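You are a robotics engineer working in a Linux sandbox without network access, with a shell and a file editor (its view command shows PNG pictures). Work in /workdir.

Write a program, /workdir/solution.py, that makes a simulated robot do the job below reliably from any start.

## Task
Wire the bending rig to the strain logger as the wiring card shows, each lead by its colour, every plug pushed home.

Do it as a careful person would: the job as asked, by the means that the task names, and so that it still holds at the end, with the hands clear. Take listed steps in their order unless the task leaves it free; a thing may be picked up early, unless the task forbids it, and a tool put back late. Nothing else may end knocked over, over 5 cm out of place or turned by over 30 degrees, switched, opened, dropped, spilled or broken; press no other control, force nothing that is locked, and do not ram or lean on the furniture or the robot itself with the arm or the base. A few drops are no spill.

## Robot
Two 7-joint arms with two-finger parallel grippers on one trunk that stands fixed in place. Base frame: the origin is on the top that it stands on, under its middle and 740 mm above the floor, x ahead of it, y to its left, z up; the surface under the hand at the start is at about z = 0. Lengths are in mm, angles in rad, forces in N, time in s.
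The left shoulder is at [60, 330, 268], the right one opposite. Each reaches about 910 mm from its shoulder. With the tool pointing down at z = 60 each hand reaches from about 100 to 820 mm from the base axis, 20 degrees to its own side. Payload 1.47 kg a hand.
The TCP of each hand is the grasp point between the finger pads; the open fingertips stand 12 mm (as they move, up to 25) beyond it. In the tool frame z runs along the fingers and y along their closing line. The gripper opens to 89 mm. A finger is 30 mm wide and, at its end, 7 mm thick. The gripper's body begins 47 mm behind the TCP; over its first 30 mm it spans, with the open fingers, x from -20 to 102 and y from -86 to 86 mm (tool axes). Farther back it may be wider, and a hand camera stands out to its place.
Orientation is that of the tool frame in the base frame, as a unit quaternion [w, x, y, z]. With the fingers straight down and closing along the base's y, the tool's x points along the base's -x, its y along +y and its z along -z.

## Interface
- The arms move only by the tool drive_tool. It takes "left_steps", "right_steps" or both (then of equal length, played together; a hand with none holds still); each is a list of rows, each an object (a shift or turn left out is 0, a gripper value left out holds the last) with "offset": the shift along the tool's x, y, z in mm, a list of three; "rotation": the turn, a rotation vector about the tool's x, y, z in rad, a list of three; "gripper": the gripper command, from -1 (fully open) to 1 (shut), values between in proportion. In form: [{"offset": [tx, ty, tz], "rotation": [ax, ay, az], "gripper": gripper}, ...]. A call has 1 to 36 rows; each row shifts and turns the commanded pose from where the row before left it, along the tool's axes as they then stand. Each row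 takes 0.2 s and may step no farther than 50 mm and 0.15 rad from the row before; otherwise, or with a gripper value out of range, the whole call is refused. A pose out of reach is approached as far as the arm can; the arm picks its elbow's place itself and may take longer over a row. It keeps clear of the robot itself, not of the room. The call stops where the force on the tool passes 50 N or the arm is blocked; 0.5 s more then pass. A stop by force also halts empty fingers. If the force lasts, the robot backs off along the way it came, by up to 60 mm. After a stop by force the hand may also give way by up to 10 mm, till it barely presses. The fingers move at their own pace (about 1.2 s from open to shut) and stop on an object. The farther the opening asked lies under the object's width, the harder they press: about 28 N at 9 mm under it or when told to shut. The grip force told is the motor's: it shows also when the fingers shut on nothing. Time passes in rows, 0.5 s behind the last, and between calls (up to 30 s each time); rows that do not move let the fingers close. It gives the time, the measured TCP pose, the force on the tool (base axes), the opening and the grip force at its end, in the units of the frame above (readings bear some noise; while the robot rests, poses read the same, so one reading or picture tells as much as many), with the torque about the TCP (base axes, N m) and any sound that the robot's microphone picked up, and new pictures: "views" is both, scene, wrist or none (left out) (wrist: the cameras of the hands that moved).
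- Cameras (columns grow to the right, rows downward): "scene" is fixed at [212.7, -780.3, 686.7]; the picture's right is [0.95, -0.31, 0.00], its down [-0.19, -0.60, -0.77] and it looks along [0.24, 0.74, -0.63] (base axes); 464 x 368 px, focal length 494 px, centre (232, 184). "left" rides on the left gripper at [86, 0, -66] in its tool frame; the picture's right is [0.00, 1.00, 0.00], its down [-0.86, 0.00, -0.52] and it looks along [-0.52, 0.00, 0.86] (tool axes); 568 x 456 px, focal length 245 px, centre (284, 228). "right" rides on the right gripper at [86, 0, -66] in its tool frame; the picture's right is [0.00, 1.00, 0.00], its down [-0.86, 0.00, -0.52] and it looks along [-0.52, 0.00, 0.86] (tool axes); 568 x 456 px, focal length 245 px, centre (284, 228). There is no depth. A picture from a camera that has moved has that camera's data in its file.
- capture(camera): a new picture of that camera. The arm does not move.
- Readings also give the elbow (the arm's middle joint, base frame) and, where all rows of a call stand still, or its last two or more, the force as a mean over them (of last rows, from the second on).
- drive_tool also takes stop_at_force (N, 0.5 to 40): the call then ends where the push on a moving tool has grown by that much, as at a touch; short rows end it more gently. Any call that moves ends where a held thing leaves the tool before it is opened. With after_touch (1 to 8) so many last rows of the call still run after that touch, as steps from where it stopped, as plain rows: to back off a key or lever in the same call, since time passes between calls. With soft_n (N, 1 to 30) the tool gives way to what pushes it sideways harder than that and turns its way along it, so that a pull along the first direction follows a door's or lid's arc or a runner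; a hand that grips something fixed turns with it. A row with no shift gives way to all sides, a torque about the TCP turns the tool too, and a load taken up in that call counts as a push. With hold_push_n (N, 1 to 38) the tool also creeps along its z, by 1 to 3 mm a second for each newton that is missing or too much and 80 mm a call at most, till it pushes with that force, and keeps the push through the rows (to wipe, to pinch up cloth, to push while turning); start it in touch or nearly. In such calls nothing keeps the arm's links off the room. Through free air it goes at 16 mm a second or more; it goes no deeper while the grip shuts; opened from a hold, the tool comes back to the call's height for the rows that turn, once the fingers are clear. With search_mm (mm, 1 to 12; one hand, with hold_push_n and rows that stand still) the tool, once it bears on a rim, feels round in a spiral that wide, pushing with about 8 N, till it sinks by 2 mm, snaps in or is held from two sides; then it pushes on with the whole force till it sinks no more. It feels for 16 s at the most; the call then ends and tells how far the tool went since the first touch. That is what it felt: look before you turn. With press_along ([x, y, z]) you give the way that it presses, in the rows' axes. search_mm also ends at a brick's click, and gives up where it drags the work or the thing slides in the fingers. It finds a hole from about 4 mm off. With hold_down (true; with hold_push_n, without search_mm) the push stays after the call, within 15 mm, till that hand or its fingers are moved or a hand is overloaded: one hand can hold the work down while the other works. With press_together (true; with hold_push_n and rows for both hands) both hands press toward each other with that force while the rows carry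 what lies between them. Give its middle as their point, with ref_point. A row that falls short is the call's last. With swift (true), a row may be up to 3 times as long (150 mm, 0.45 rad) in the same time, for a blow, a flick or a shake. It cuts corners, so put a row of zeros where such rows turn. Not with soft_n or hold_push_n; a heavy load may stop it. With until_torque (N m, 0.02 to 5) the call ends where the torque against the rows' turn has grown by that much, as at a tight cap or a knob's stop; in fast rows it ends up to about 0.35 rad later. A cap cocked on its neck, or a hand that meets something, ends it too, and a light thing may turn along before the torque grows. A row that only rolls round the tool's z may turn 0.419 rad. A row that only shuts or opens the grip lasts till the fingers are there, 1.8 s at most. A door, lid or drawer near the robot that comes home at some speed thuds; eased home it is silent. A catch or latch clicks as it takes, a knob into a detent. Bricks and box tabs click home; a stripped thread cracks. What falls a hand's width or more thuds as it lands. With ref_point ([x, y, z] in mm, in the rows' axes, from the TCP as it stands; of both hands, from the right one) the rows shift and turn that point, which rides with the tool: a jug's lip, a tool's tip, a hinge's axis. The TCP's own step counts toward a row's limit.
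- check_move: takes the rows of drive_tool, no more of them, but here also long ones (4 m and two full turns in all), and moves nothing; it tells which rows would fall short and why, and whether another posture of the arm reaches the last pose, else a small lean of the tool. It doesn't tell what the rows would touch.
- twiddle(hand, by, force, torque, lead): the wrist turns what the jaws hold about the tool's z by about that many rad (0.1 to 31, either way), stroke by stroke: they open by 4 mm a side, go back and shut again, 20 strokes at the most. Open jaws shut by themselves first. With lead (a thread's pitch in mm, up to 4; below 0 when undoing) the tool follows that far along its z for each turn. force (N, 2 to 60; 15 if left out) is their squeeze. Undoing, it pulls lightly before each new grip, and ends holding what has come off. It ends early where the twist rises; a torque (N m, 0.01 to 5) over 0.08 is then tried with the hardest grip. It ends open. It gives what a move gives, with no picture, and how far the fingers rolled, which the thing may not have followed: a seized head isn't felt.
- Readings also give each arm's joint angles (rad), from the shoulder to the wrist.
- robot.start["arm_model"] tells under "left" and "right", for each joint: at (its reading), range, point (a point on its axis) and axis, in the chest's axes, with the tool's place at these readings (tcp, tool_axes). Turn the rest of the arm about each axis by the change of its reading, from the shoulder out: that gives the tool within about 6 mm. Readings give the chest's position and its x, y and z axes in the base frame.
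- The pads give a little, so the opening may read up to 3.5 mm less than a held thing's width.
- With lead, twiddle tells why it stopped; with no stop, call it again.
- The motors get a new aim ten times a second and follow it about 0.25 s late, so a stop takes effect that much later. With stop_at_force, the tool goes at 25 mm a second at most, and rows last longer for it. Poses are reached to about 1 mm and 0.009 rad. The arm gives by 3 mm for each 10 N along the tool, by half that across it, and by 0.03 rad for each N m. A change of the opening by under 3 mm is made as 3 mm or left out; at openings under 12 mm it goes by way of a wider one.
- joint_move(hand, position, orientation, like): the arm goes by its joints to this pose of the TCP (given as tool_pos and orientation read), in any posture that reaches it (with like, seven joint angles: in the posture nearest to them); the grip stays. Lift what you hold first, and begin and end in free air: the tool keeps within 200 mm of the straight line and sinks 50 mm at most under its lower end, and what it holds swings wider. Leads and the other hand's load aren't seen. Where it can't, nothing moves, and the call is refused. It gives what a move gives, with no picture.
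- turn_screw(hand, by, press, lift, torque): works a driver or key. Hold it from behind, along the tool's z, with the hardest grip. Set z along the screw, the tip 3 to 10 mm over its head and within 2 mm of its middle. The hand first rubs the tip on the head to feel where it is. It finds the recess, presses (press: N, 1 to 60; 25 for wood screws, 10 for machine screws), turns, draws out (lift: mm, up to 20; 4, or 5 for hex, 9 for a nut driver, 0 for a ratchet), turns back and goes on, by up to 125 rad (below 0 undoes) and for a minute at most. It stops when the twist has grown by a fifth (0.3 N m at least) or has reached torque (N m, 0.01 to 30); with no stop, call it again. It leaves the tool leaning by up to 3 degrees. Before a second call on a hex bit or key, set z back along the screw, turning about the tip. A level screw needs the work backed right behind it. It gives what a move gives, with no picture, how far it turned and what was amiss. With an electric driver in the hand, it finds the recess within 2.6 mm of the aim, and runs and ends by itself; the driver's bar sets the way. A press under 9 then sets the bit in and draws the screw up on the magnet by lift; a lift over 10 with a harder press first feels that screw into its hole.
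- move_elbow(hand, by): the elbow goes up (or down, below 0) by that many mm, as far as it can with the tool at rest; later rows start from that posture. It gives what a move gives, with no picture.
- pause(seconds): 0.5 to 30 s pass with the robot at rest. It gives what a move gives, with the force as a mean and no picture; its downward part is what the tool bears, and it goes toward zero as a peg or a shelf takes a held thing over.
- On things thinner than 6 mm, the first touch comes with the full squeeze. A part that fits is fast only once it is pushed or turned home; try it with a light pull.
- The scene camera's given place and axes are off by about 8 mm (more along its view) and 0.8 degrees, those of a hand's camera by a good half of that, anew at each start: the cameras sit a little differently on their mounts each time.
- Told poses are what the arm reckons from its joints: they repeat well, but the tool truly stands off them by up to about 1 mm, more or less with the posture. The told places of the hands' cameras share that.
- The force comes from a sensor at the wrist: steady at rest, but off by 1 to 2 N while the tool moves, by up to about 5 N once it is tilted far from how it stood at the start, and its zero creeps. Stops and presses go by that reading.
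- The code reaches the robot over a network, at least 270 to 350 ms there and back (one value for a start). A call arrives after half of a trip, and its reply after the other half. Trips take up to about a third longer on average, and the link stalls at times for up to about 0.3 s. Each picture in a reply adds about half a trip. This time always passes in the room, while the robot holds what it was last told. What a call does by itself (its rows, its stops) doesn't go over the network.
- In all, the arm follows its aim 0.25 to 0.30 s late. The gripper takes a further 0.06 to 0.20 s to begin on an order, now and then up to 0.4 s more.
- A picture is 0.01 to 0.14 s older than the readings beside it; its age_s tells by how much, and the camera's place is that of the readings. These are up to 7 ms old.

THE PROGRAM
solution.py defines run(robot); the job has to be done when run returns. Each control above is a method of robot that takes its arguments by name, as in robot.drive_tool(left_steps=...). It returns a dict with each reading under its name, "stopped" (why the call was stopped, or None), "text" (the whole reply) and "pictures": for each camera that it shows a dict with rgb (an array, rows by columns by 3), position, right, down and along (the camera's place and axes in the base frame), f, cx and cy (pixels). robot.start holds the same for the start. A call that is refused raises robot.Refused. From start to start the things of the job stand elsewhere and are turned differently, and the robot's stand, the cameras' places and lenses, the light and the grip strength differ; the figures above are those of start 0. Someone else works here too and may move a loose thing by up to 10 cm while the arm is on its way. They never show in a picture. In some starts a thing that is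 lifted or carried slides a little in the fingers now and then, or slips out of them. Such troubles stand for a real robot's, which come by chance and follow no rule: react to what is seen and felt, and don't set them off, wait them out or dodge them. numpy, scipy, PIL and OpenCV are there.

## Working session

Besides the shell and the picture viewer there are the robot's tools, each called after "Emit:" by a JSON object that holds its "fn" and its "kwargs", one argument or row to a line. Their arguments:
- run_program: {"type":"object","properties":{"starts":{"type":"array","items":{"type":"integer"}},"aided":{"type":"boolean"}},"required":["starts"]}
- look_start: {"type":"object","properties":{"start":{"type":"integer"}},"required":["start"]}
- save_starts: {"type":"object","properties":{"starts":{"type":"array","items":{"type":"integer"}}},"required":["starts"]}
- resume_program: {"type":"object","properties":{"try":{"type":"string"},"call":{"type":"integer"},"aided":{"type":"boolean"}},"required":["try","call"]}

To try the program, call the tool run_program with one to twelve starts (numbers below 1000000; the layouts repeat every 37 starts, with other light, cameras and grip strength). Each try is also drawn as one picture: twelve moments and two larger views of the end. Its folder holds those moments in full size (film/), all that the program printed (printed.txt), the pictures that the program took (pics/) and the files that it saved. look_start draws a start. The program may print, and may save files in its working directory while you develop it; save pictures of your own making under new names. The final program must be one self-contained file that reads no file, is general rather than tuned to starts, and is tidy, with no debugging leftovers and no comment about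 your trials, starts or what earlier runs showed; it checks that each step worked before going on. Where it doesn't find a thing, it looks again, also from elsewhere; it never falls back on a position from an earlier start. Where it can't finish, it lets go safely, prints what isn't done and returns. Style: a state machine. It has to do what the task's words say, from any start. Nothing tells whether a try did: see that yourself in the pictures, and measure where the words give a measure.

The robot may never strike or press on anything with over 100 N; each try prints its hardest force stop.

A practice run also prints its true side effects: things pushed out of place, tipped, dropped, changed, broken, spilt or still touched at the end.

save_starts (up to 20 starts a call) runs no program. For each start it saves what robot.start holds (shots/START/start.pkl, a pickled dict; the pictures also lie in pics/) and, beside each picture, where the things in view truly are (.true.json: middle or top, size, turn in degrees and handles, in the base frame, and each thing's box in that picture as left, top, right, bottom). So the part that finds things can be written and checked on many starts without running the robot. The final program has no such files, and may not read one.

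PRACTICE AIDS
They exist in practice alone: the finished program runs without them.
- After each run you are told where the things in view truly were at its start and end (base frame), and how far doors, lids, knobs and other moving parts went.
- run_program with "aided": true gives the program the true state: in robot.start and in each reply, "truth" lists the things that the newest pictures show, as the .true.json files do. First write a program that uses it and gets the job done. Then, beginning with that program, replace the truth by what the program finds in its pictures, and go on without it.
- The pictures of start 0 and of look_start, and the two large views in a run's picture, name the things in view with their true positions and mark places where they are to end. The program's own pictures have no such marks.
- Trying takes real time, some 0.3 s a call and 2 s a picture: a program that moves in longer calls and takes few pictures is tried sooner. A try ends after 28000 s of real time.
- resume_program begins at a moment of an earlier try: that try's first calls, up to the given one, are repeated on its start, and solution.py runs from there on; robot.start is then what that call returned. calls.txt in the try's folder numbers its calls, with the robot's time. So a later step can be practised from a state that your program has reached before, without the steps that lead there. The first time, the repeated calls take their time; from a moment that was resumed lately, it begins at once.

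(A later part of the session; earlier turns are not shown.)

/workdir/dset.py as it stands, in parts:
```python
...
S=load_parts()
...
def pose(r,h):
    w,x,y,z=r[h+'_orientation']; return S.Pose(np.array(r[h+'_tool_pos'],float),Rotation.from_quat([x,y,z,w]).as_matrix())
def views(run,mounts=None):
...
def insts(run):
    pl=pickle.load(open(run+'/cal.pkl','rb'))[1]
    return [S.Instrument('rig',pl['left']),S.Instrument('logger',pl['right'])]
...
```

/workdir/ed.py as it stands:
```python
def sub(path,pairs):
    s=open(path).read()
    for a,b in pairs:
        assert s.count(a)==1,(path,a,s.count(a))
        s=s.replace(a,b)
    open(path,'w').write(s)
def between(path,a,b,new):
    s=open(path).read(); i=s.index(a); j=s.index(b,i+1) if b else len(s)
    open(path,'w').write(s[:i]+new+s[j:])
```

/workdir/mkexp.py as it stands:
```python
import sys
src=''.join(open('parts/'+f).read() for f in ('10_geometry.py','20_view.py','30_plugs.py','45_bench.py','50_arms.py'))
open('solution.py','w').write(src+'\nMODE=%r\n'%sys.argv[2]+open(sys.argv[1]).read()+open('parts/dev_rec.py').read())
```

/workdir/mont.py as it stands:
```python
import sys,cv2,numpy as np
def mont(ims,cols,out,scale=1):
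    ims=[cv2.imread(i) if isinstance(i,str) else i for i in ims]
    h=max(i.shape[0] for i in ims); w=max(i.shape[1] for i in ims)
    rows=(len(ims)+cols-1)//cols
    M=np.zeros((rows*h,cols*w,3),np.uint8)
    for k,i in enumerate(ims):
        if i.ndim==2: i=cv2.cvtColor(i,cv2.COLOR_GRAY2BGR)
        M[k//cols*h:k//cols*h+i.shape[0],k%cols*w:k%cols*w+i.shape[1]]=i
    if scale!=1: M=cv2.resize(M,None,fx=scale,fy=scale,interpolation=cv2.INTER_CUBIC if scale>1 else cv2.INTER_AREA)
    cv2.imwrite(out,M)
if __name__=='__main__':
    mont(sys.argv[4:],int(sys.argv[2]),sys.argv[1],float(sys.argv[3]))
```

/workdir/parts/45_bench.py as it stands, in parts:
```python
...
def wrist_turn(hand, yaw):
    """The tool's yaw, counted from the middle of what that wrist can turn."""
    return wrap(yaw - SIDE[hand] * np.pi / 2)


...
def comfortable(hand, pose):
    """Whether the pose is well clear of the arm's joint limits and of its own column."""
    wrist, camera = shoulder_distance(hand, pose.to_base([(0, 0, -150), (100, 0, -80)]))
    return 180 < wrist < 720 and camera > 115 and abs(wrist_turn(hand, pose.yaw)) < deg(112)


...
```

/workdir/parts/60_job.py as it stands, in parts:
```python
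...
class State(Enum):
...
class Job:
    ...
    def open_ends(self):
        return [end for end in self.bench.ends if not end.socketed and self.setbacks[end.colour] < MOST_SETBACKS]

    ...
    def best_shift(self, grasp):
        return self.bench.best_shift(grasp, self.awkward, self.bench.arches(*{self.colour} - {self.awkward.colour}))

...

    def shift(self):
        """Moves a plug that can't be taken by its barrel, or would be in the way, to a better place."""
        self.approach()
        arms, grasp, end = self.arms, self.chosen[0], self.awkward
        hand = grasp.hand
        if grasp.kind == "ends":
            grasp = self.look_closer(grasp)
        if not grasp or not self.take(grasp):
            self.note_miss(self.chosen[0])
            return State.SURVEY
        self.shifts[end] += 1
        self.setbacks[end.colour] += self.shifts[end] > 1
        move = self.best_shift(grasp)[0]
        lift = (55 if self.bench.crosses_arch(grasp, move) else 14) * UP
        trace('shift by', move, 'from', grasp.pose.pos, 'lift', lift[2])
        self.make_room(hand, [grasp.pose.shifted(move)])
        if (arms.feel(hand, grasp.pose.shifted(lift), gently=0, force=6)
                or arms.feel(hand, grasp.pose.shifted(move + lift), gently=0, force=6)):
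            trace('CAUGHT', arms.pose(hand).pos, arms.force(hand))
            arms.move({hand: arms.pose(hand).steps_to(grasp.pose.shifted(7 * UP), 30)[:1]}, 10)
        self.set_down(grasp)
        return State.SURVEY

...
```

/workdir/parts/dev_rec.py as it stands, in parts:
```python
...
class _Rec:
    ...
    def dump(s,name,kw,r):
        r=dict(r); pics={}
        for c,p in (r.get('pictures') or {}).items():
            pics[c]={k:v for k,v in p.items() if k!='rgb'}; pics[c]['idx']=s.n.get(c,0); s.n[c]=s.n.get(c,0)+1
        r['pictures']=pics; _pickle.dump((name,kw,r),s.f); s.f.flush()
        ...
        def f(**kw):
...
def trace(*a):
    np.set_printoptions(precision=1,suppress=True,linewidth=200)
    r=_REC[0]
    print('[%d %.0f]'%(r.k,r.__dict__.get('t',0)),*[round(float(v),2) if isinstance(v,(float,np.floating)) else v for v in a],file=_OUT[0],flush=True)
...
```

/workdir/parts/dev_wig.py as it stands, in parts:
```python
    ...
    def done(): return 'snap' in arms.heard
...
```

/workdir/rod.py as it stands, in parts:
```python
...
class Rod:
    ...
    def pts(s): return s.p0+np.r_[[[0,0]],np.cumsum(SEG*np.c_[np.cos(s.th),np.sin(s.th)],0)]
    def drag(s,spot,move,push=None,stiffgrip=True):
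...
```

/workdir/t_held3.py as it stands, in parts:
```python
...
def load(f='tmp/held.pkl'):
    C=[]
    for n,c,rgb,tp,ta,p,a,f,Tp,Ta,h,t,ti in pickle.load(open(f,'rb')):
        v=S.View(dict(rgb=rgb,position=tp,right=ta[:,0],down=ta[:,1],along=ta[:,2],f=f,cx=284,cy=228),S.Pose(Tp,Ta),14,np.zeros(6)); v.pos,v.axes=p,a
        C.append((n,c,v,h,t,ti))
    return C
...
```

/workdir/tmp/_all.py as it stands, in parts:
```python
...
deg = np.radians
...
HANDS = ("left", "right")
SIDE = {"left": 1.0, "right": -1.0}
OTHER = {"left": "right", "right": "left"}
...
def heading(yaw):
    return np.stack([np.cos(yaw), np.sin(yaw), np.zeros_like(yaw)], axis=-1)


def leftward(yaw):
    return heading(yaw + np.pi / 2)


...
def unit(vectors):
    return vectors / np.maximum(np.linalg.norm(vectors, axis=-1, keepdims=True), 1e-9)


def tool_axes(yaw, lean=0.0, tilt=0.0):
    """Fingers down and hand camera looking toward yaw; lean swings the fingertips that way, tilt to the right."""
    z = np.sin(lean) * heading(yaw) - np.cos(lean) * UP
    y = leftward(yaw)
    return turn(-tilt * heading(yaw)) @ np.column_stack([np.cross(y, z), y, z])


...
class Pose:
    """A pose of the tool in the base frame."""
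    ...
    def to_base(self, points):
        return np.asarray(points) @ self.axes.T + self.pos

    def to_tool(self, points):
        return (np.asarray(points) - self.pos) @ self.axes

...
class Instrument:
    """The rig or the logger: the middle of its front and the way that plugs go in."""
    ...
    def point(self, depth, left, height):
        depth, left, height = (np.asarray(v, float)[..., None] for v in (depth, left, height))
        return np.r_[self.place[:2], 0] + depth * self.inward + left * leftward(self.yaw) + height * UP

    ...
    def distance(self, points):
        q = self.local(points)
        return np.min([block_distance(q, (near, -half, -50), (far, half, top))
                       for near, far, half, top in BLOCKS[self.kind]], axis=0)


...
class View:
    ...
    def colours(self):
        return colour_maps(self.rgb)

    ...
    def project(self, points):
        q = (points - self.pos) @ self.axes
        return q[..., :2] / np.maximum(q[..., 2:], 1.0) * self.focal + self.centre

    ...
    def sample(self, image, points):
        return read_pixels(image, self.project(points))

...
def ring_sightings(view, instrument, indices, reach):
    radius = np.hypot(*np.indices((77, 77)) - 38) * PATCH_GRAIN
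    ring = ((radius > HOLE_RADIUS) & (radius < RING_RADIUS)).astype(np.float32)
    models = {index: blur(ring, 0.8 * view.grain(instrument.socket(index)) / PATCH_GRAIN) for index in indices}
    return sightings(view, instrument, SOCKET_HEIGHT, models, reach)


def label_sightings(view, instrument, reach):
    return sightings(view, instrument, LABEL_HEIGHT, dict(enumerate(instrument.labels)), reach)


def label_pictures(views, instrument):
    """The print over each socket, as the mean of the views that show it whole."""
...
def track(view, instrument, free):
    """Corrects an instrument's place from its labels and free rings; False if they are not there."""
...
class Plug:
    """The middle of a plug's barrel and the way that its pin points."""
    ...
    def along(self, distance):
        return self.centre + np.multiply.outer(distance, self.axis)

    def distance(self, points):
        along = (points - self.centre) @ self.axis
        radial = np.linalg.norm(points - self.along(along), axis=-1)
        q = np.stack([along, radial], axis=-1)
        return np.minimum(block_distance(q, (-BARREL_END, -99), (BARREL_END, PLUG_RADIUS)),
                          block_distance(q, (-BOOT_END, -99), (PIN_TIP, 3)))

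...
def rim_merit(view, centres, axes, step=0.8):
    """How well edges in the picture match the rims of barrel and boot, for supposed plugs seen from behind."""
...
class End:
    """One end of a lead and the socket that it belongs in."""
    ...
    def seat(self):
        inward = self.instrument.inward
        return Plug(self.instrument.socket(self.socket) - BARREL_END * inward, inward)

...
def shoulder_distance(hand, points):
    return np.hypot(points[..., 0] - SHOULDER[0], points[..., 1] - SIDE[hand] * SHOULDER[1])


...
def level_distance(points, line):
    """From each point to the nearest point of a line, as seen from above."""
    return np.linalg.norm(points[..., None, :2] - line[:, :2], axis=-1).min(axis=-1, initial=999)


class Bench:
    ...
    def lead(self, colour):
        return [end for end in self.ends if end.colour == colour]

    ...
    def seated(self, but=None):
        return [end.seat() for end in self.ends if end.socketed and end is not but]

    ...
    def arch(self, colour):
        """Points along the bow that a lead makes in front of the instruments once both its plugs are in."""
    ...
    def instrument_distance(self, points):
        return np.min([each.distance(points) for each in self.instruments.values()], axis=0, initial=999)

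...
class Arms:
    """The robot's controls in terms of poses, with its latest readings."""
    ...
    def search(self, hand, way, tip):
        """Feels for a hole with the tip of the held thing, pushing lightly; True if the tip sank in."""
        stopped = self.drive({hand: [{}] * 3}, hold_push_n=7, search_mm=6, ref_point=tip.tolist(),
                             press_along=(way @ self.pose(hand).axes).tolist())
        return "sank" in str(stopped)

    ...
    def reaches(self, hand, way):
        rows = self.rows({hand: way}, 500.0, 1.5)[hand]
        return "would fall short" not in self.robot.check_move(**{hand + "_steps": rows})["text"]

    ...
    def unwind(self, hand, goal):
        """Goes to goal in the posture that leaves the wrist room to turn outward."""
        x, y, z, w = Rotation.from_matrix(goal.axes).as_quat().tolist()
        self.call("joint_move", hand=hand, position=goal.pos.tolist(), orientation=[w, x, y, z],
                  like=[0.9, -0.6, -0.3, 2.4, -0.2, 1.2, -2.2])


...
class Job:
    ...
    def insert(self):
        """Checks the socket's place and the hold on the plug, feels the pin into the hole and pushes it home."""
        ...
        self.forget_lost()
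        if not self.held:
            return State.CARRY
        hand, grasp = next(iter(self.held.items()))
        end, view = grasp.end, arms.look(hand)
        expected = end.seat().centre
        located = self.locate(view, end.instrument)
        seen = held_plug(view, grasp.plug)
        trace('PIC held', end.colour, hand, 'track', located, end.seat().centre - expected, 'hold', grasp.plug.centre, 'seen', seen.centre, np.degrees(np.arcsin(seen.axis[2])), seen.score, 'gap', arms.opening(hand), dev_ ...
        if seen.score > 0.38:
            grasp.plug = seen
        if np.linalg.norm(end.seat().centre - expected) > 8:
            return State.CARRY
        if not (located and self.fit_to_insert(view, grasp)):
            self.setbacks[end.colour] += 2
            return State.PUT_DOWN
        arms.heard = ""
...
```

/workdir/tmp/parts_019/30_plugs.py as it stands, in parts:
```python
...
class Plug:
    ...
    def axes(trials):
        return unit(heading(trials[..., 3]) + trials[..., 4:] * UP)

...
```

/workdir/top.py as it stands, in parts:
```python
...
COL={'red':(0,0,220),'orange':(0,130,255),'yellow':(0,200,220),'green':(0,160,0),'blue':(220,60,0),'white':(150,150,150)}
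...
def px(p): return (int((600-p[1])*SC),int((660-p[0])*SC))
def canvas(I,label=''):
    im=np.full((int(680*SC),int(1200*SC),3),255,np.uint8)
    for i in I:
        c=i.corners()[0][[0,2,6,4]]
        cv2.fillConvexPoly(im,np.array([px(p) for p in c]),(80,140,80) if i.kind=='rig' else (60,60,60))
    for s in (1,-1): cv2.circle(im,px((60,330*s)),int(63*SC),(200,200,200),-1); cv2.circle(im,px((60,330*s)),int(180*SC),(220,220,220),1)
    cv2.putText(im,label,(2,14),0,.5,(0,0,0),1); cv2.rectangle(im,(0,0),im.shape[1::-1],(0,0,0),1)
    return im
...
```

```bash
cd /workdir && sed -i 's/EI=9e4/EI=7e5/' rod.py && cat > psim.py <<'E'
# planner-only simulation on made-up layouts.  psim.py N [verbose seeds...]
import os; os.environ['OMP_NUM_THREADS']=os.environ['OPENBLAS_NUM_THREADS']='1'
from dset import *
from rod import Rod
from top import COL,canvas,px
from scipy.spatial import cKDTree
import collections
W={'green':(0,1),'red':(1,0),'yellow':(2,3),'blue':(3,2),'white':(4,5),'orange':(5,4)}
T=pickle.load(open('tmp/layouts.pkl','rb'))
def known(s):
    r=sorted(glob.glob('runs/0[12][09]_start%d/cal.pkl'%s))
    if not r: return None
    leads={}
    for t in T[s]:
        if 'lead' in t['name']:
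            a,b=np.array(t['corners'][0]),np.array(t['corners'][2]); leads[t['name'].split()[0]]=(a,b)
    return insts(r[-1][:-8]),leads
def layout(seed):
    if seed<27 and known(seed): return known(seed)
    g=np.random.default_rng(seed)
    while True:
        d=np.array([g.choice([g.uniform(-30,25),g.uniform(-105,-30)]),g.uniform(-100,100)])
        I=[S.Instrument(k,np.r_[np.array([458,y])+d+g.normal(0,[17,6]),np.radians(g.normal(0,5))]) for k,y in(('rig',158),('logger',-160))]
        if I[0].distance(I[1].point([0,60,120],151,30)).min()<2: continue
        leads={}
        for c,x in (('yellow',402),('white',370),('green',335),('blue',300),('orange',245),('red',210)):
            for _ in range(200):
                m=np.r_[x+d[0]*(1 if x>250 else .7)+g.normal(0,28),d[1]+g.uniform(-125,125),7]; u=S.heading(np.radians(90+g.normal(0,7)))
                P=m+np.outer(np.linspace(-293,293,60),u)
                if min(i.distance(P).min() for i in I)<24 or min(S.shoulder_distance(h,P).min() for h in S.HANDS)<88 or P[:,0].min()<90: continue
                if all(S.level_distance(P,np.linspace(a-.1*(b-a),b+.1*(b-a),60)).min()>17 for a,b in leads.values()): leads[c]=(m-240*u,m+240*u); break
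        if len(leads)==6: return I,leads
class R: Refused=KeyError
class Sim(S.Job):
    def __init__(s,seed):
        r=R(); r.start={}; super().__init__(r); s.g=np.random.default_rng(seed); I,leads=layout(seed); b=s.bench; s.I=I; s.seed=seed
        b.instruments=dict(zip(S.HANDS,I)); b.ends=[S.End(c,b.instruments[h],k,h) for c in W for h,k in zip(S.HANDS,W[c])]
        s.rods={c:Rod(*sorted(leads[c],key=lambda p:-p[1]),s.g) for c in W}; s.done={}; s.c=collections.Counter(); s.frames=[]
        b.other_leads=s.other; b.views=[None]; S.follow_cord=s.follow
    def plug(s,c,j):
        P=s.rods[c].pts(); a,b=(P[1],P[0]) if j==0 else (P[-2],P[-1]); return S.Plug(np.r_[a,7],S.unit(np.r_[b-a,0]),.8)
    def dense(s,P,step=2):
        d=np.r_[0,np.cumsum(np.linalg.norm(np.diff(P,axis=0),axis=1))]; t=np.arange(0,d[-1],step); return np.array([np.interp(t,d,x) for x in P.T]).T
    def follow(s,view,colour,plug,length):
        P=s.rods[colour].pts()
        if np.linalg.norm(P[0]-plug.centre[:2])>100: P=P[::-1]
        P=s.dense(P[1:],6)[5:5+int(length/6)]; return np.c_[P,np.full(len(P),3)],np.ones(len(P))*.8
    def other(s,colour,points):
        a,b=s.trees[colour]; return (a.query(points,distance_upper_bound=7)[0]<5.5)|(b.query(points,distance_upper_bound=10)[0]<9)
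    def survey(s):
        cords={c:s.done[c] if c in s.done else np.c_[(P:=s.dense(s.rods[c].pts())),np.full(len(P),3)] for c in W}
        s.trees={c:(cKDTree(np.concatenate([cords[o] for o in W if o!=c])),cKDTree(np.concatenate([[[0,0,999]]]+[s.plug(o,j).along(np.arange(-12,13,4)) for o in W if o!=c and o not in s.done for j in (0,1)]))) for c in W}
        for e in s.open_ends(): e.plug=s.plug(e.colour,e.hand=='right')
        return S.State.CHOOSE if s.open_ends() else None
    def inspect(s): return None
    def first_in_reach(s,gs): return next((g for g in gs[:8] if S.shoulder_distance(g.hand,g.pose.pos)>172),None)
    def frame(s,txt):
        if not V: return
        im=canvas(s.I,'%d %s'%(s.seed,txt))
        for c in W:
            P=s.done[c] if c in s.done else s.rods[c].pts()
            cv2.polylines(im,[np.array([px(p) for p in P])],False,COL[c],1)
            if c not in s.done:
                for a,b in (P[[0,2]],P[[-1,-3]]): cv2.line(im,px(a),px(b),COL[c],3)
        s.frames.append(im); return im
    def push(s,P):
        Q=np.c_[P,np.full(len(P),7)]; f=lambda q:np.minimum(s.bench.instrument_distance(q),np.minimum(*[S.shoulder_distance(h,q) for h in S.HANDS])-66)
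        d=f(Q)
        for j in np.flatnonzero(d<4): yield j,S.unit(np.array([f(Q[j]+[1,0,0]),f(Q[j]+[0,1,0])])-d[j]),4-d[j]
    def arch_in(s,g):
        if not s.done: return 0
        q=g.pose.to_tool(np.concatenate(list(s.done.values()))); return int(((abs(q[:,0])<17)&(abs(q[:,1])<g.opening/2+2)).any())
    def shift(s):
        g=s.chosen[0]; s.count_shift(); mv=s.best_shift(g)[0]; s.c['shift']+=1; s.c[g.kind]+=1; s.c['dirtyshift']+=s.arch_in(g); s.c['late']+=bool(s.done)
        im=s.frame('%s %s'%(s.awkward.colour,s.awkward.hand))
        if V: cv2.arrowedLine(im,px(g.spot),px(g.spot+mv),(255,0,255),1)
        s.rods[g.end.colour].drag(g.spot,mv+s.g.normal(0,2,3),s.push); return S.State.SURVEY
    def pick(s):
        c=s.colour; s.frame('pick '+c)
        if len(s.chosen)<2: s.c['single']+=1
        s.c['dirty']+=sum(s.arch_in(g) for g in s.chosen); s.c['costly']+=sum(g.cost>2.5 for g in s.chosen)
        if s.bench.seated(): s.c['under']+=int(S.level_distance(np.array([p.centre for p in s.bench.seated()]),s.dense(s.rods[c].pts())).min()<25)
        A=s.dense(s.bench.arch(c)); t=np.linspace(0,1,len(A)); A[:,:2]+=np.outer(np.sin(np.pi*t)**2,s.g.normal(0,9,2))+np.outer(np.sin(2*np.pi*t)*np.sin(np.pi*t),s.g.normal(0,6,2)); A[:,2]=4+36*np.clip(np.cos(np.pi*t)**2*1.15,0,1)
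        s.done[c]=A
        for e in s.bench.lead(c): e.socketed=e.home=True; e.plug=None
        return S.State.SURVEY
    def go(s):
        st=S.State.SURVEY
        while st: st=getattr(s,st.name.lower())()
        s.c['undone']=6-len(s.done); s.frame('end'); return s.seed,+s.c
V=False
def one(seed): return Sim(seed).go()
if __name__=='__main__':
    if sys.argv[1]=='v':
        from mont import mont
        V=True; F=[]
        if os.environ.get('T'): S.trace=lambda *a:print(*[round(float(v),1) if isinstance(v,float) else v for v in a])
        for a in sys.argv[2:]: j=Sim(int(a)); print(j.go()); F+=j.frames
        mont(F[-32:],4,'tmp/m.png',1)
    else:
        import multiprocessing as mp
        Rs=mp.Pool(2).map(one,range(int(sys.argv[1])),1); tot=sum((c for _,c in Rs),collections.Counter()); print(dict(tot))
        for k in ('undone','single','dirty','costly','under','dirtyshift'): print(k,[s for s,c in Rs if c[k]])
        print('many',[(s,c['shift']) for s,c in Rs if c['shift']>13])
E
python3 - <<'E'
from ed import *
sub('parts/60_job.py',[("""        self.shifts[end] += 1
        self.setbacks[end.colour] += self.shifts[end] > 1
        move =""","""        self.count_shift()
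        move ="""),("""    def shift(self):
""","""    def count_shift(self):
        self.shifts[self.awkward] += 1
        self.setbacks[self.awkward.colour] += self.shifts[self.awkward] > 1

    def shift(self):
"""),("arms, grasp, end = self.arms, self.chosen[0], self.awkward","arms, grasp = self.arms, self.chosen[0]")])
E
time python3 psim.py v 13
```

```text
(13, Counter({'shift': 15, 'ends': 14, 'late': 11, 'dirtyshift': 1, 'cord': 1}))
real	0m14.869s
user	0m14.303s
sys	0m0.345s
```

View /workdir/tmp/m.png

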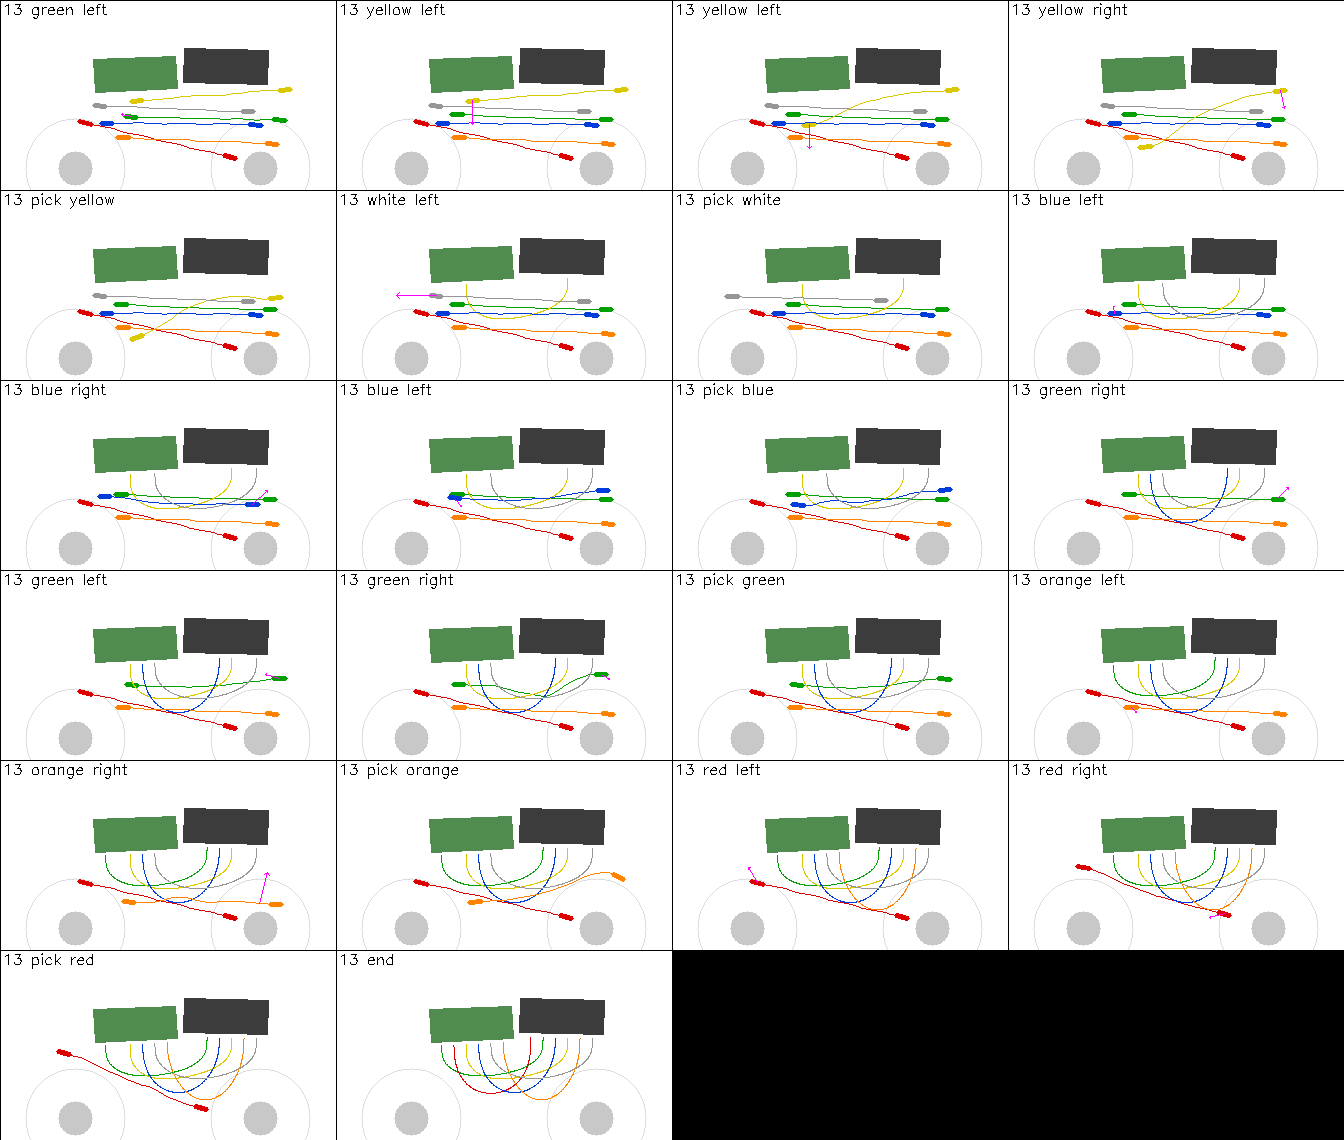

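```bash
cd /workdir && cat > parts/dev_col.py <<'E'

def run(robot):
    arms=Arms(robot)
    for hand in HANDS:
        if arms.readings[hand + "_joint angles"][6] > 0:
            arms.unwind(hand, Pose(np.array([330,SIDE[hand]*220,320.]),tool_axes(0.)))
    for hand in HANDS:
        o=OTHER[hand]; s=SIDE[hand]
        arms.move({hand:[Pose(np.array([330,s*200,290.]),tool_axes(s*.3))],o:[Pose(np.array([330,-s*200,290.]),tool_axes(-s*.3))]})
        for aside in (520,640):
            arms.move({o:[Pose(np.array([420-.3*aside,-s*aside,300.]),tool_axes(-s*deg(20)))]})
            trace(hand,aside,'elbow',arms.readings[o+'_elbow'])
            for yaw in (0,90,180):
                for z in (30,230):
                    out=[]
                    for b in (90,60,30,0):
                        best=None
                        for r in range(260,79,-20):
                            p=np.array([60+r*np.cos(deg(b)),-s*(330-r*np.sin(deg(b))),z])
                            mid=Pose(np.array([250,0,200.]),tool_axes(s*deg(yaw/2+10)))
                            if not arms.reaches(hand,[mid,Pose(np.array([200,0,float(z)]),tool_axes(s*deg(yaw))),Pose(p,tool_axes(s*deg(yaw)))]): break
                            best=r
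                        out.append(best)
                    trace('  yaw',yaw,'z',z,out)
E
python3 mkexp.py parts/dev_col.py x
```

```text
(no output)
```

Emit:
{"fn": "run_program", "kwargs": {
  "starts": [13],
  "aided": true
}}

```text
start 13: the program ran to its end; ended at 184 s after 534 calls; force stops 0; side effects: none; picture: runs/025_start13/film.png
truly, at the start (base frame, mm): green lead middle [237.0, -133.0, 3.0]; green plug middle [243.0, 132.0, 7.0], turned -1.0 degrees; green plug middle [232.0, -398.0, 7.0], turned -2.0 degrees; red lead middle [148.0, 38.0, 5.0]; red plug middle [224.0, 292.0, 7.0], turned -17.0 degrees; yellow lead middle [318.0, -154.0, 3.0]; yellow plug middle [301.0, 111.0, 7.0], turned -176.0 degrees; yellow plug middle [337.0, -418.0, 7.0], turned 4.0 degrees; blue lead middle [217.0, -47.0, 3.0]; blue plug middle [220.0, 217.0, 7.0], turned -3.0 degrees; blue plug middle [213.0, -312.0, 7.0], turned 179.0 degrees; white lead middle [272.0, -22.0, 3.0]; white plug middle [283.0, 243.0, 7.0], turned 178.0 degrees; white plug middle [260.0, -286.0, 7.0], turned 178.0 degrees; orange lead middle [168.0, -107.0, 5.0]; orange plug middle [166.0, 158.0, 7.0], turned 0.0 degrees
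truly, at the end (base frame, mm): green lead middle [237.0, -133.0, 3.0]; green plug middle [243.0, 132.0, 7.0], turned -1.0 degrees; green plug middle [232.0, -398.0, 7.0], turned -2.0 degrees; red lead middle [148.0, 38.0, 5.0]; red plug middle [224.0, 292.0, 7.0], turned -17.0 degrees; yellow lead middle [318.0, -154.0, 3.0]; yellow plug middle [301.0, 111.0, 7.0], turned -176.0 degrees; yellow plug middle [337.0, -418.0, 7.0], turned 4.0 degrees; blue lead middle [217.0, -47.0, 3.0]; blue plug middle [220.0, 217.0, 7.0], turned -3.0 degrees; blue plug middle [213.0, -312.0, 7.0], turned 179.0 degrees; white lead middle [272.0, -22.0, 3.0]; white plug middle [283.0, 243.0, 7.0], turned 178.0 degrees; white plug middle [260.0, -286.0, 7.0], turned 178.0 degrees; orange lead middle [168.0, -107.0, 5.0]; orange plug middle [166.0, 158.0, 7.0], turned 0.0 degrees
```

```bash
cd /workdir && cat runs/025_start13/out.txt
```

```text
[2 4] left 520 elbow [-134.0, -508.1, 407.1]
[23 4]   yaw 0 z 30 [None, 160, 140, 200]
[45 4]   yaw 0 z 230 [180, 140, 160, None]
[67 4]   yaw 90 z 30 [None, 160, 140, 180]
[88 4]   yaw 90 z 230 [200, 160, 140, None]
[113 4]   yaw 180 z 30 [None, 160, 120, 140]
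[137 4]   yaw 180 z 230 [180, 140, 120, None]
[138 50] left 640 elbow [-140.1, -512.0, 392.0]
[159 50]   yaw 0 z 30 [None, 160, 140, 200]
[179 50]   yaw 0 z 230 [200, 160, 160, None]
[201 50]   yaw 90 z 30 [None, 160, 140, 180]
[222 50]   yaw 90 z 230 [200, 160, 140, None]
[247 50]   yaw 180 z 30 [None, 160, 120, 140]
[270 50]   yaw 180 z 230 [200, 140, 120, None]
[272 100] right 520 elbow [-144.2, 445.9, 451.0]
[293 100]   yaw 0 z 30 [None, 160, 140, 200]
[313 100]   yaw 0 z 230 [200, 160, 160, None]
[335 100]   yaw 90 z 30 [None, 160, 140, 180]
[354 100]   yaw 90 z 230 [220, 160, 160, None]
[378 100]   yaw 180 z 30 [None, 160, 140, 140]
[401 100]   yaw 180 z 230 [200, 140, 120, None]
[402 142] right 640 elbow [-140.0, 512.2, 392.0]
[423 142]   yaw 0 z 30 [None, 160, 140, 200]
[444 142]   yaw 0 z 230 [200, 140, 160, None]
[466 142]   yaw 90 z 30 [None, 160, 140, 180]
[487 142]   yaw 90 z 230 [200, 160, 140, None]
[511 142]   yaw 180 z 30 [None, 160, 140, 140]
[534 142]   yaw 180 z 230 [200, 140, 120, None]
[534 142] END real 200 cpu 2
```

```bash
cd /workdir && python3 - <<'E'
from ed import *
sub('parts/45_bench.py',[('''    """Whether the pose is well clear of the arm's joint limits and of its own column."""
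    wrist, camera = shoulder_distance(hand, pose.to_base([(0, 0, -150), (100, 0, -80)]))
    return 180 < wrist < 720 and camera > 115 and abs(wrist_turn(hand, pose.yaw)) < deg(112)
''','''    """Whether the pose is well clear of the arm's joint limits, of the trunk and of both columns."""
    wrist, camera = pose.to_base([(0, 0, -150), (100, 0, -80)])
    return (180 < shoulder_distance(hand, wrist) < 720 and shoulder_distance(hand, camera) > 115 and wrist[0] > 95
            and shoulder_distance(OTHER[hand], wrist) > 200 and abs(wrist_turn(hand, pose.yaw)) < deg(112))
''')])
E
time python3 psim.py 80
```

```text
{'shift': 504, 'ends': 432, 'late': 366, 'costly': np.int64(7), 'cord': 72, 'under': 3, 'dirtyshift': 6, 'dirty': 4, 'undone': 1}
undone [13]
single []
dirty [13, 31, 41, 45]
costly [0, 13, 17, 31, 41, 45, 60]
under [7, 43, 60]
dirtyshift [13, 43, 45, 53, 60]
many [(13, 28), (41, 15), (45, 18)]
real	3m27.788s
user	6m45.209s
sys	0m4.203s
```

```bash
cd /workdir && sed -i "s/mont(F\[-32:\],4,'tmp\/m.png',1)/mont(F[-int(os.environ.get('L',32)):],4,'tmp\/m.png',1)/; s/F+=j.frames/F+=j.frames[-int(os.environ.get('E',99)):]/" psim.py && L=24 python3 psim.py v 13
```

```text
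(13, Counter({'shift': 28, 'ends': 26, 'late': 24, 'cord': 2, 'dirtyshift': 1, 'dirty': 1, 'costly': np.int64(1), 'undone': 1}))
```

View /workdir/tmp/m.png

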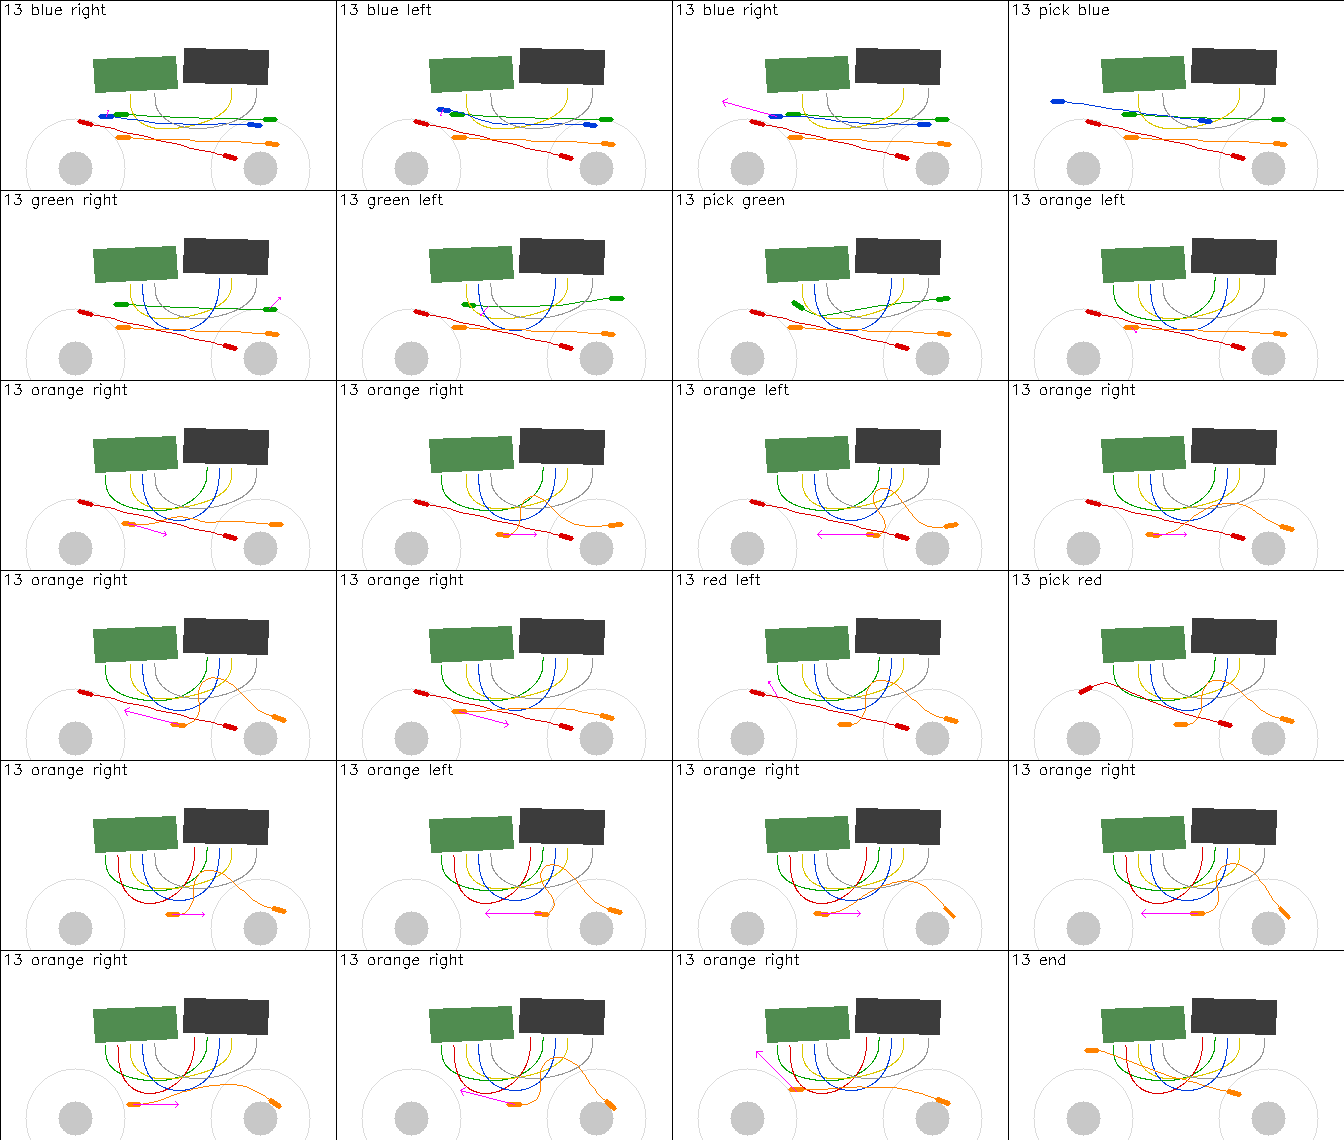

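```bash
cd /workdir && cat > tmp/q1.py <<'E'
import sys; sys.path.insert(0,'.')
from dset import *
Dd=pickle.load(open('tmp/shifts_020.pkl','rb'))+pickle.load(open('tmp/shifts_019.pkl','rb'))
for run,k,col,kind,p0,p1,B,A in Dd:
    for b,a in zip(B,A):
        d=np.linalg.norm((b-p0)[:2]); d1=np.linalg.norm((b-p1)[:2]); u=S.unit((b-p0)*[1,1,0]); n=np.cross(S.UP,u)
        if d>30 and (d-d1>15 or d<330): print(run[5:],k,kind,'d %d span %d push %d lat %d -> %d %d'%(d,np.linalg.norm(B[0]-B[1]),d-d1,(p1-p0)@n,(a-b)@u,(a-b)@n))
E
python3 tmp/q1.py
```

```text
020_start11 160 ends d 528 span 530 push 23 lat 5 -> 21 0
020_start13 415 cord d 87 span 529 push 23 lat -31 -> 32 -15
020_start13 568 cord d 75 span 529 push -84 lat 0 -> -83 2
020_start13 568 cord d 454 span 529 push 84 lat -2 -> 82 0
020_start14 114 ends d 526 span 527 push 19 lat 12 -> 17 0
020_start3 114 cord d 311 span 528 push -29 lat 140 -> -36 -1
020_start3 114 cord d 217 span 528 push -44 lat -140 -> -47 -17
020_start6 89 cord d 86 span 529 push -55 lat 104 -> -26 55
020_start7 91 cord d 63 span 508 push 0 lat 49 -> 23 35
020_start7 114 cord d 64 span 520 push 0 lat -23 -> 3 -12
020_start9 93 ends d 528 span 530 push 36 lat 37 -> 29 1
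019_start0 65 ends d 526 span 530 push 125 lat -70 -> 63 -2
019_start0 205 cord d 56 span 365 push -69 lat -12 -> -66 -27
019_start1 68 ends d 506 span 514 push 34 lat 91 -> 6 0
019_start1 360 cord d 170 span 529 push -143 lat 194 -> -102 98
019_start12 65 ends d 528 span 530 push 130 lat -65 -> 75 -1
019_start2 67 ends d 505 span 510 push 113 lat -68 -> 11 -2
019_start2 103 cord d 350 span 413 push 145 lat 65 -> 1 0
019_start2 103 cord d 62 span 413 push -166 lat -54 -> -149 -82
019_start2 344 cord d 266 span 529 push 32 lat 61 -> 28 -4
019_start2 344 cord d 263 span 529 push -49 lat -59 -> -49 -4
019_start2 517 cord d 56 span 459 push -2 lat -1 -> 0 0
019_start2 665 cord d 96 span 458 push -2 lat 0 -> 0 0
019_start2 692 cord d 53 span 458 push -1 lat 0 -> 0 0
019_start2 767 cord d 96 span 458 push -2 lat 0 -> 0 0
019_start3 70 ends d 528 span 530 push 59 lat 63 -> 43 2
019_start3 133 ends d 527 span 530 push 65 lat -38 -> 53 -3
019_start4 86 ends d 526 span 527 push 27 lat 57 -> 14 0
019_start4 144 cord d 63 span 530 push -17 lat 57 -> 4 41
019_start4 219 cord d 118 span 485 push -73 lat 49 -> -65 40
019_start4 219 cord d 375 span 485 push 31 lat -73 -> 22 5
019_start4 520 cord d 353 span 517 push 51 lat -44 -> 33 -3
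019_start4 520 cord d 168 span 517 push -47 lat 58 -> -52 2
019_start5 69 ends d 527 span 529 push 94 lat -106 -> 22 -1
019_start5 153 ends d 500 span 501 push 32 lat -91 -> 40 7
019_start5 288 ends d 523 span 527 push 78 lat 2 -> 18 3
019_start5 401 ends d 528 span 530 push 148 lat 6 -> 131 5
019_start6 66 ends d 528 span 529 push 117 lat 81 -> 48 4
019_start6 97 cord d 287 span 525 push 127 lat 98 -> 102 -24
019_start6 97 cord d 241 span 525 push -184 lat -53 -> -186 -2
019_start6 279 ends d 527 span 529 push 30 lat 43 -> 29 1
019_start6 297 cord d 60 span 529 push -60 lat 48 -> -46 54
019_start6 297 cord d 469 span 529 push 45 lat -50 -> 38 4
019_start7 94 ends d 525 span 528 push 17 lat -74 -> 8 0
019_start7 237 cord d 298 span 523 push -121 lat 102 -> -139 -30
019_start7 237 cord d 229 span 523 push 110 lat -69 -> 112 19
019_start7 257 ends d 504 span 504 push 35 lat -81 -> 35 16
```

```bash
cd /workdir && cat > t_foul.py <<'E'
from dset import *
import os
from mont import mont
if not os.path.exists('tmp/held2.pkl') or len(sys.argv)>1:
    H=[]
    for run in sorted(glob.glob('runs/019_start*')+glob.glob('runs/0[2-9]?_start*')):
        if not os.path.exists(run+'/cal.pkl'): continue
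        lines={int(l[1:].split()[0]):l for l in open(run+'/out.txt') if 'PIC held' in l}
        for v in views(run):
            if v['k'] in lines:
                m=re.search(r'held (\w+) .*seen \[(.*?)\] (\S+)',lines[v['k']]); p=np.radians(float(m[3])); w=v['view']; w.rgb=w.rgb.astype(np.uint8)
                H.append((run[5:]+':%d'%v['k'],m[1],w,np.array(m[2].split(),float),np.array([-np.cos(p),0,np.sin(p)])))
    pickle.dump(H,open('tmp/held2.pkl','wb'))
H=pickle.load(open('tmp/held2.pkl','rb')); R=[]
for name,col,v,c,a in H:
    v.rgb=v.rgb.astype(np.float32); plug=S.Plug(v.tool.to_base(c),v.tool.axes@a); side=v.tool.axes[:,1]; up=-v.tool.axes[:,2]
    top=np.array([[plug.along(x)+y*side+np.sqrt(49-y*y)*up for x in np.linspace(-14,13,19)] for y in np.linspace(-5,5,9)])
    front=np.array([[plug.along(x)+y*side+5*up for x in np.linspace(15,28,14)] for y in np.linspace(-6,6,11)])
    r={}
    for h in S.HUES:
        if h!=col: r[h]=[(v.sample(v.colours[h],P)>.22).mean() for P in (top,front)]
    if col!='white':
        px=v.sample(v.rgb,top); r['white']=[((np.ptp(px,axis=-1)/(px.max(-1)+1)<.22)&(px.mean(-1)>1.3*np.median(px.mean(-1)))).mean(),0]
    im=v.rgb.astype(np.uint8)[...,::-1]; u=v.project(plug.centre).astype(int); im=cv2.resize(im[u[1]-55:u[1]+55,u[0]-45:u[0]+45],None,fx=2,fy=2); im=(255*(im/255)**.7).astype(np.uint8); cv2.putText(im,name.replace('_start','_'),(2,12),0,.45,(0,255,255))
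    R.append((name,col,r,im)); v.__dict__.clear()
ims=[]
for h in S.COLOURS:
    for j in (0,1):
        X=sorted([(round(r[h][j],2),n,c,i) for i,(n,c,r,im) in enumerate(R) if h in r],reverse=True)[:4]; print(h,j,[(float(x[0]),x[1].replace('_start','_'),x[2][0]) for x in X])
        ims+=[R[x[3]][3] for x in X[:2] if x[0]>0.02]
mont(ims,7,'tmp/m.png',1)
E
python3 t_foul.py
```

```text
red 0 [(0.05, '019_5:249', 'o'), (0.03, '020_2:400', 'o'), (0.02, '020_3:578', 'o'), (0.02, '020_3:563', 'o')]
red 1 [(0.01, '020_3:578', 'o'), (0.01, '020_10:465', 'o'), (0.0, '020_9:422', 'o'), (0.0, '020_9:408', 'o')]
orange 0 [(0.02, '020_13:185', 'y'), (0.01, '020_9:124', 'y'), (0.01, '020_2:177', 'y'), (0.01, '020_2:164', 'y')]
orange 1 [(0.0, '020_9:357', 'b'), (0.0, '020_9:343', 'b'), (0.0, '020_9:305', 'r'), (0.0, '020_9:291', 'r')]
yellow 0 [(0.31, '020_3:362', 'g'), (0.0, '020_9:422', 'o'), (0.0, '020_9:408', 'o'), (0.0, '020_9:357', 'b')]
yellow 1 [(0.09, '020_3:362', 'g'), (0.0, '020_9:422', 'o'), (0.0, '020_9:408', 'o'), (0.0, '020_9:357', 'b')]
green 0 [(0.0, '020_9:422', 'o'), (0.0, '020_9:408', 'o'), (0.0, '020_9:357', 'b'), (0.0, '020_9:343', 'b')]
green 1 [(0.0, '020_9:422', 'o'), (0.0, '020_9:408', 'o'), (0.0, '020_9:357', 'b'), (0.0, '020_9:343', 'b')]
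blue 0 [(0.0, '020_9:422', 'o'), (0.0, '020_9:408', 'o'), (0.0, '020_9:305', 'r'), (0.0, '020_9:291', 'r')]
blue 1 [(0.01, '019_7:298', 'w'), (0.0, '020_9:422', 'o'), (0.0, '020_9:408', 'o'), (0.0, '020_9:305', 'r')]
white 0 [(0.08, '020_7:300', 'b'), (0.07, '020_9:228', 'g'), (0.06, '019_2:370', 'b'), (0.05, '020_9:241', 'g')]
white 1 [(0.0, '020_9:422', 'o'), (0.0, '020_9:408', 'o'), (0.0, '020_9:357', 'b'), (0.0, '020_9:343', 'b')]
```

View /workdir/tmp/m.png

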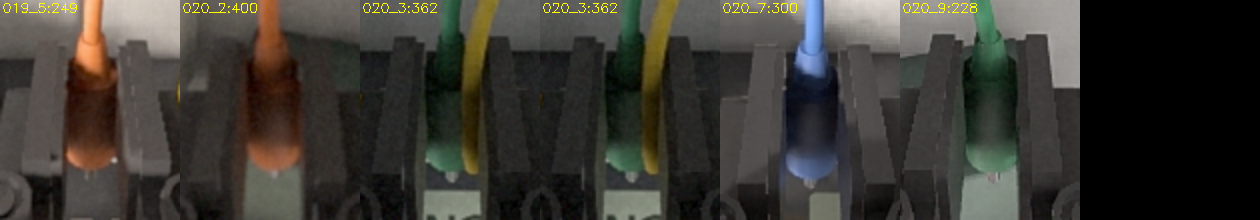

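```bash
cd /workdir && cat > tmp/q1.py <<'E'
import sys; sys.path.insert(0,'.')
from dset import *
run='runs/020_start3'; V=[v for v in views(run) if v['hand']=='right']; I=insts(run)[1]
I.labels=S.label_pictures([v['view'] for v in V if 28<v['k']<=50],I)
for v in V:
    if v['k'] in (362,389,418,492,721,723,725,729,757,789,791,793):
        w=v['view']; free=[0,2,4] if v['k']<450 else [0,4] if v['k']<600 else []
        n=len(S.label_sightings(w,I,10)),len(S.ring_sightings(w,I,free,10))
        ok=S.track(w,I,free); e=S.End('green',I,1,'right'); seat=e.seat()
        gaps=np.arange(-1,5.1,.5); 
        best=[max((S.rim_merit(w,(seat.along(-g)+a*S.leftward(seat.yaw))[None],seat.axis)[0],a) for a in np.arange(-3,3.1,.5)) for g in gaps]
        print(v['k'],n,ok,seat.centre,' '.join('%d'%(100*b[0]) for b in best),'aside',max(best)[1],'gap',gaps[np.argmax([b[0] for b in best])])
E
python3 tmp/q1.py
```

```text
362 (3, 1) True [404.4  13.3  40. ] 37 38 39 39 38 38 38 38 39 41 42 41 40 aside -3.0 gap 4.0
389 (6, 3) True [403.9  13.2  40. ] 39 41 40 37 34 35 40 45 49 52 47 43 37 aside -1.5 gap 3.5
418 (6, 3) True [406.5  13.3  40. ] 41 47 52 54 50 51 50 48 44 36 30 25 23 aside 0.0 gap 0.5
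492 (6, 2) True [406.8  13.4  40. ] 42 45 45 47 47 48 53 51 49 44 38 32 28 aside 0.0 gap 2.0
721 (6, 0) True [410.   13.4  40. ] 41 42 41 41 41 42 50 53 57 49 47 41 35 aside -0.5 gap 3.0
723 (6, 0) True [410.   13.2  40. ] 41 42 41 40 39 40 49 53 57 50 47 39 33 aside -0.5 gap 3.0
725 (6, 0) True [410.   13.5  40. ] 41 42 41 38 37 39 46 51 54 52 46 40 34 aside -0.5 gap 3.0
729 (6, 0) True [410.   13.5  40. ] 41 42 40 39 38 41 47 51 56 51 46 40 33 aside -0.5 gap 3.0
757 (6, 0) True [410.2  13.4  40. ] 42 46 48 51 52 52 55 49 47 41 34 29 26 aside -0.5 gap 2.0
789 (6, 0) True [410.4  13.3  40. ] 40 44 49 51 52 54 59 53 49 42 36 31 26 aside -0.5 gap 2.0
791 (6, 0) True [410.3  13.2  40. ] 41 42 45 48 50 52 54 51 47 41 34 30 27 aside -0.5 gap 2.0
793 (6, 0) True [410.2  13.5  40. ] 39 45 48 53 51 52 55 52 48 40 33 30 27 aside -0.5 gap 2.0
```

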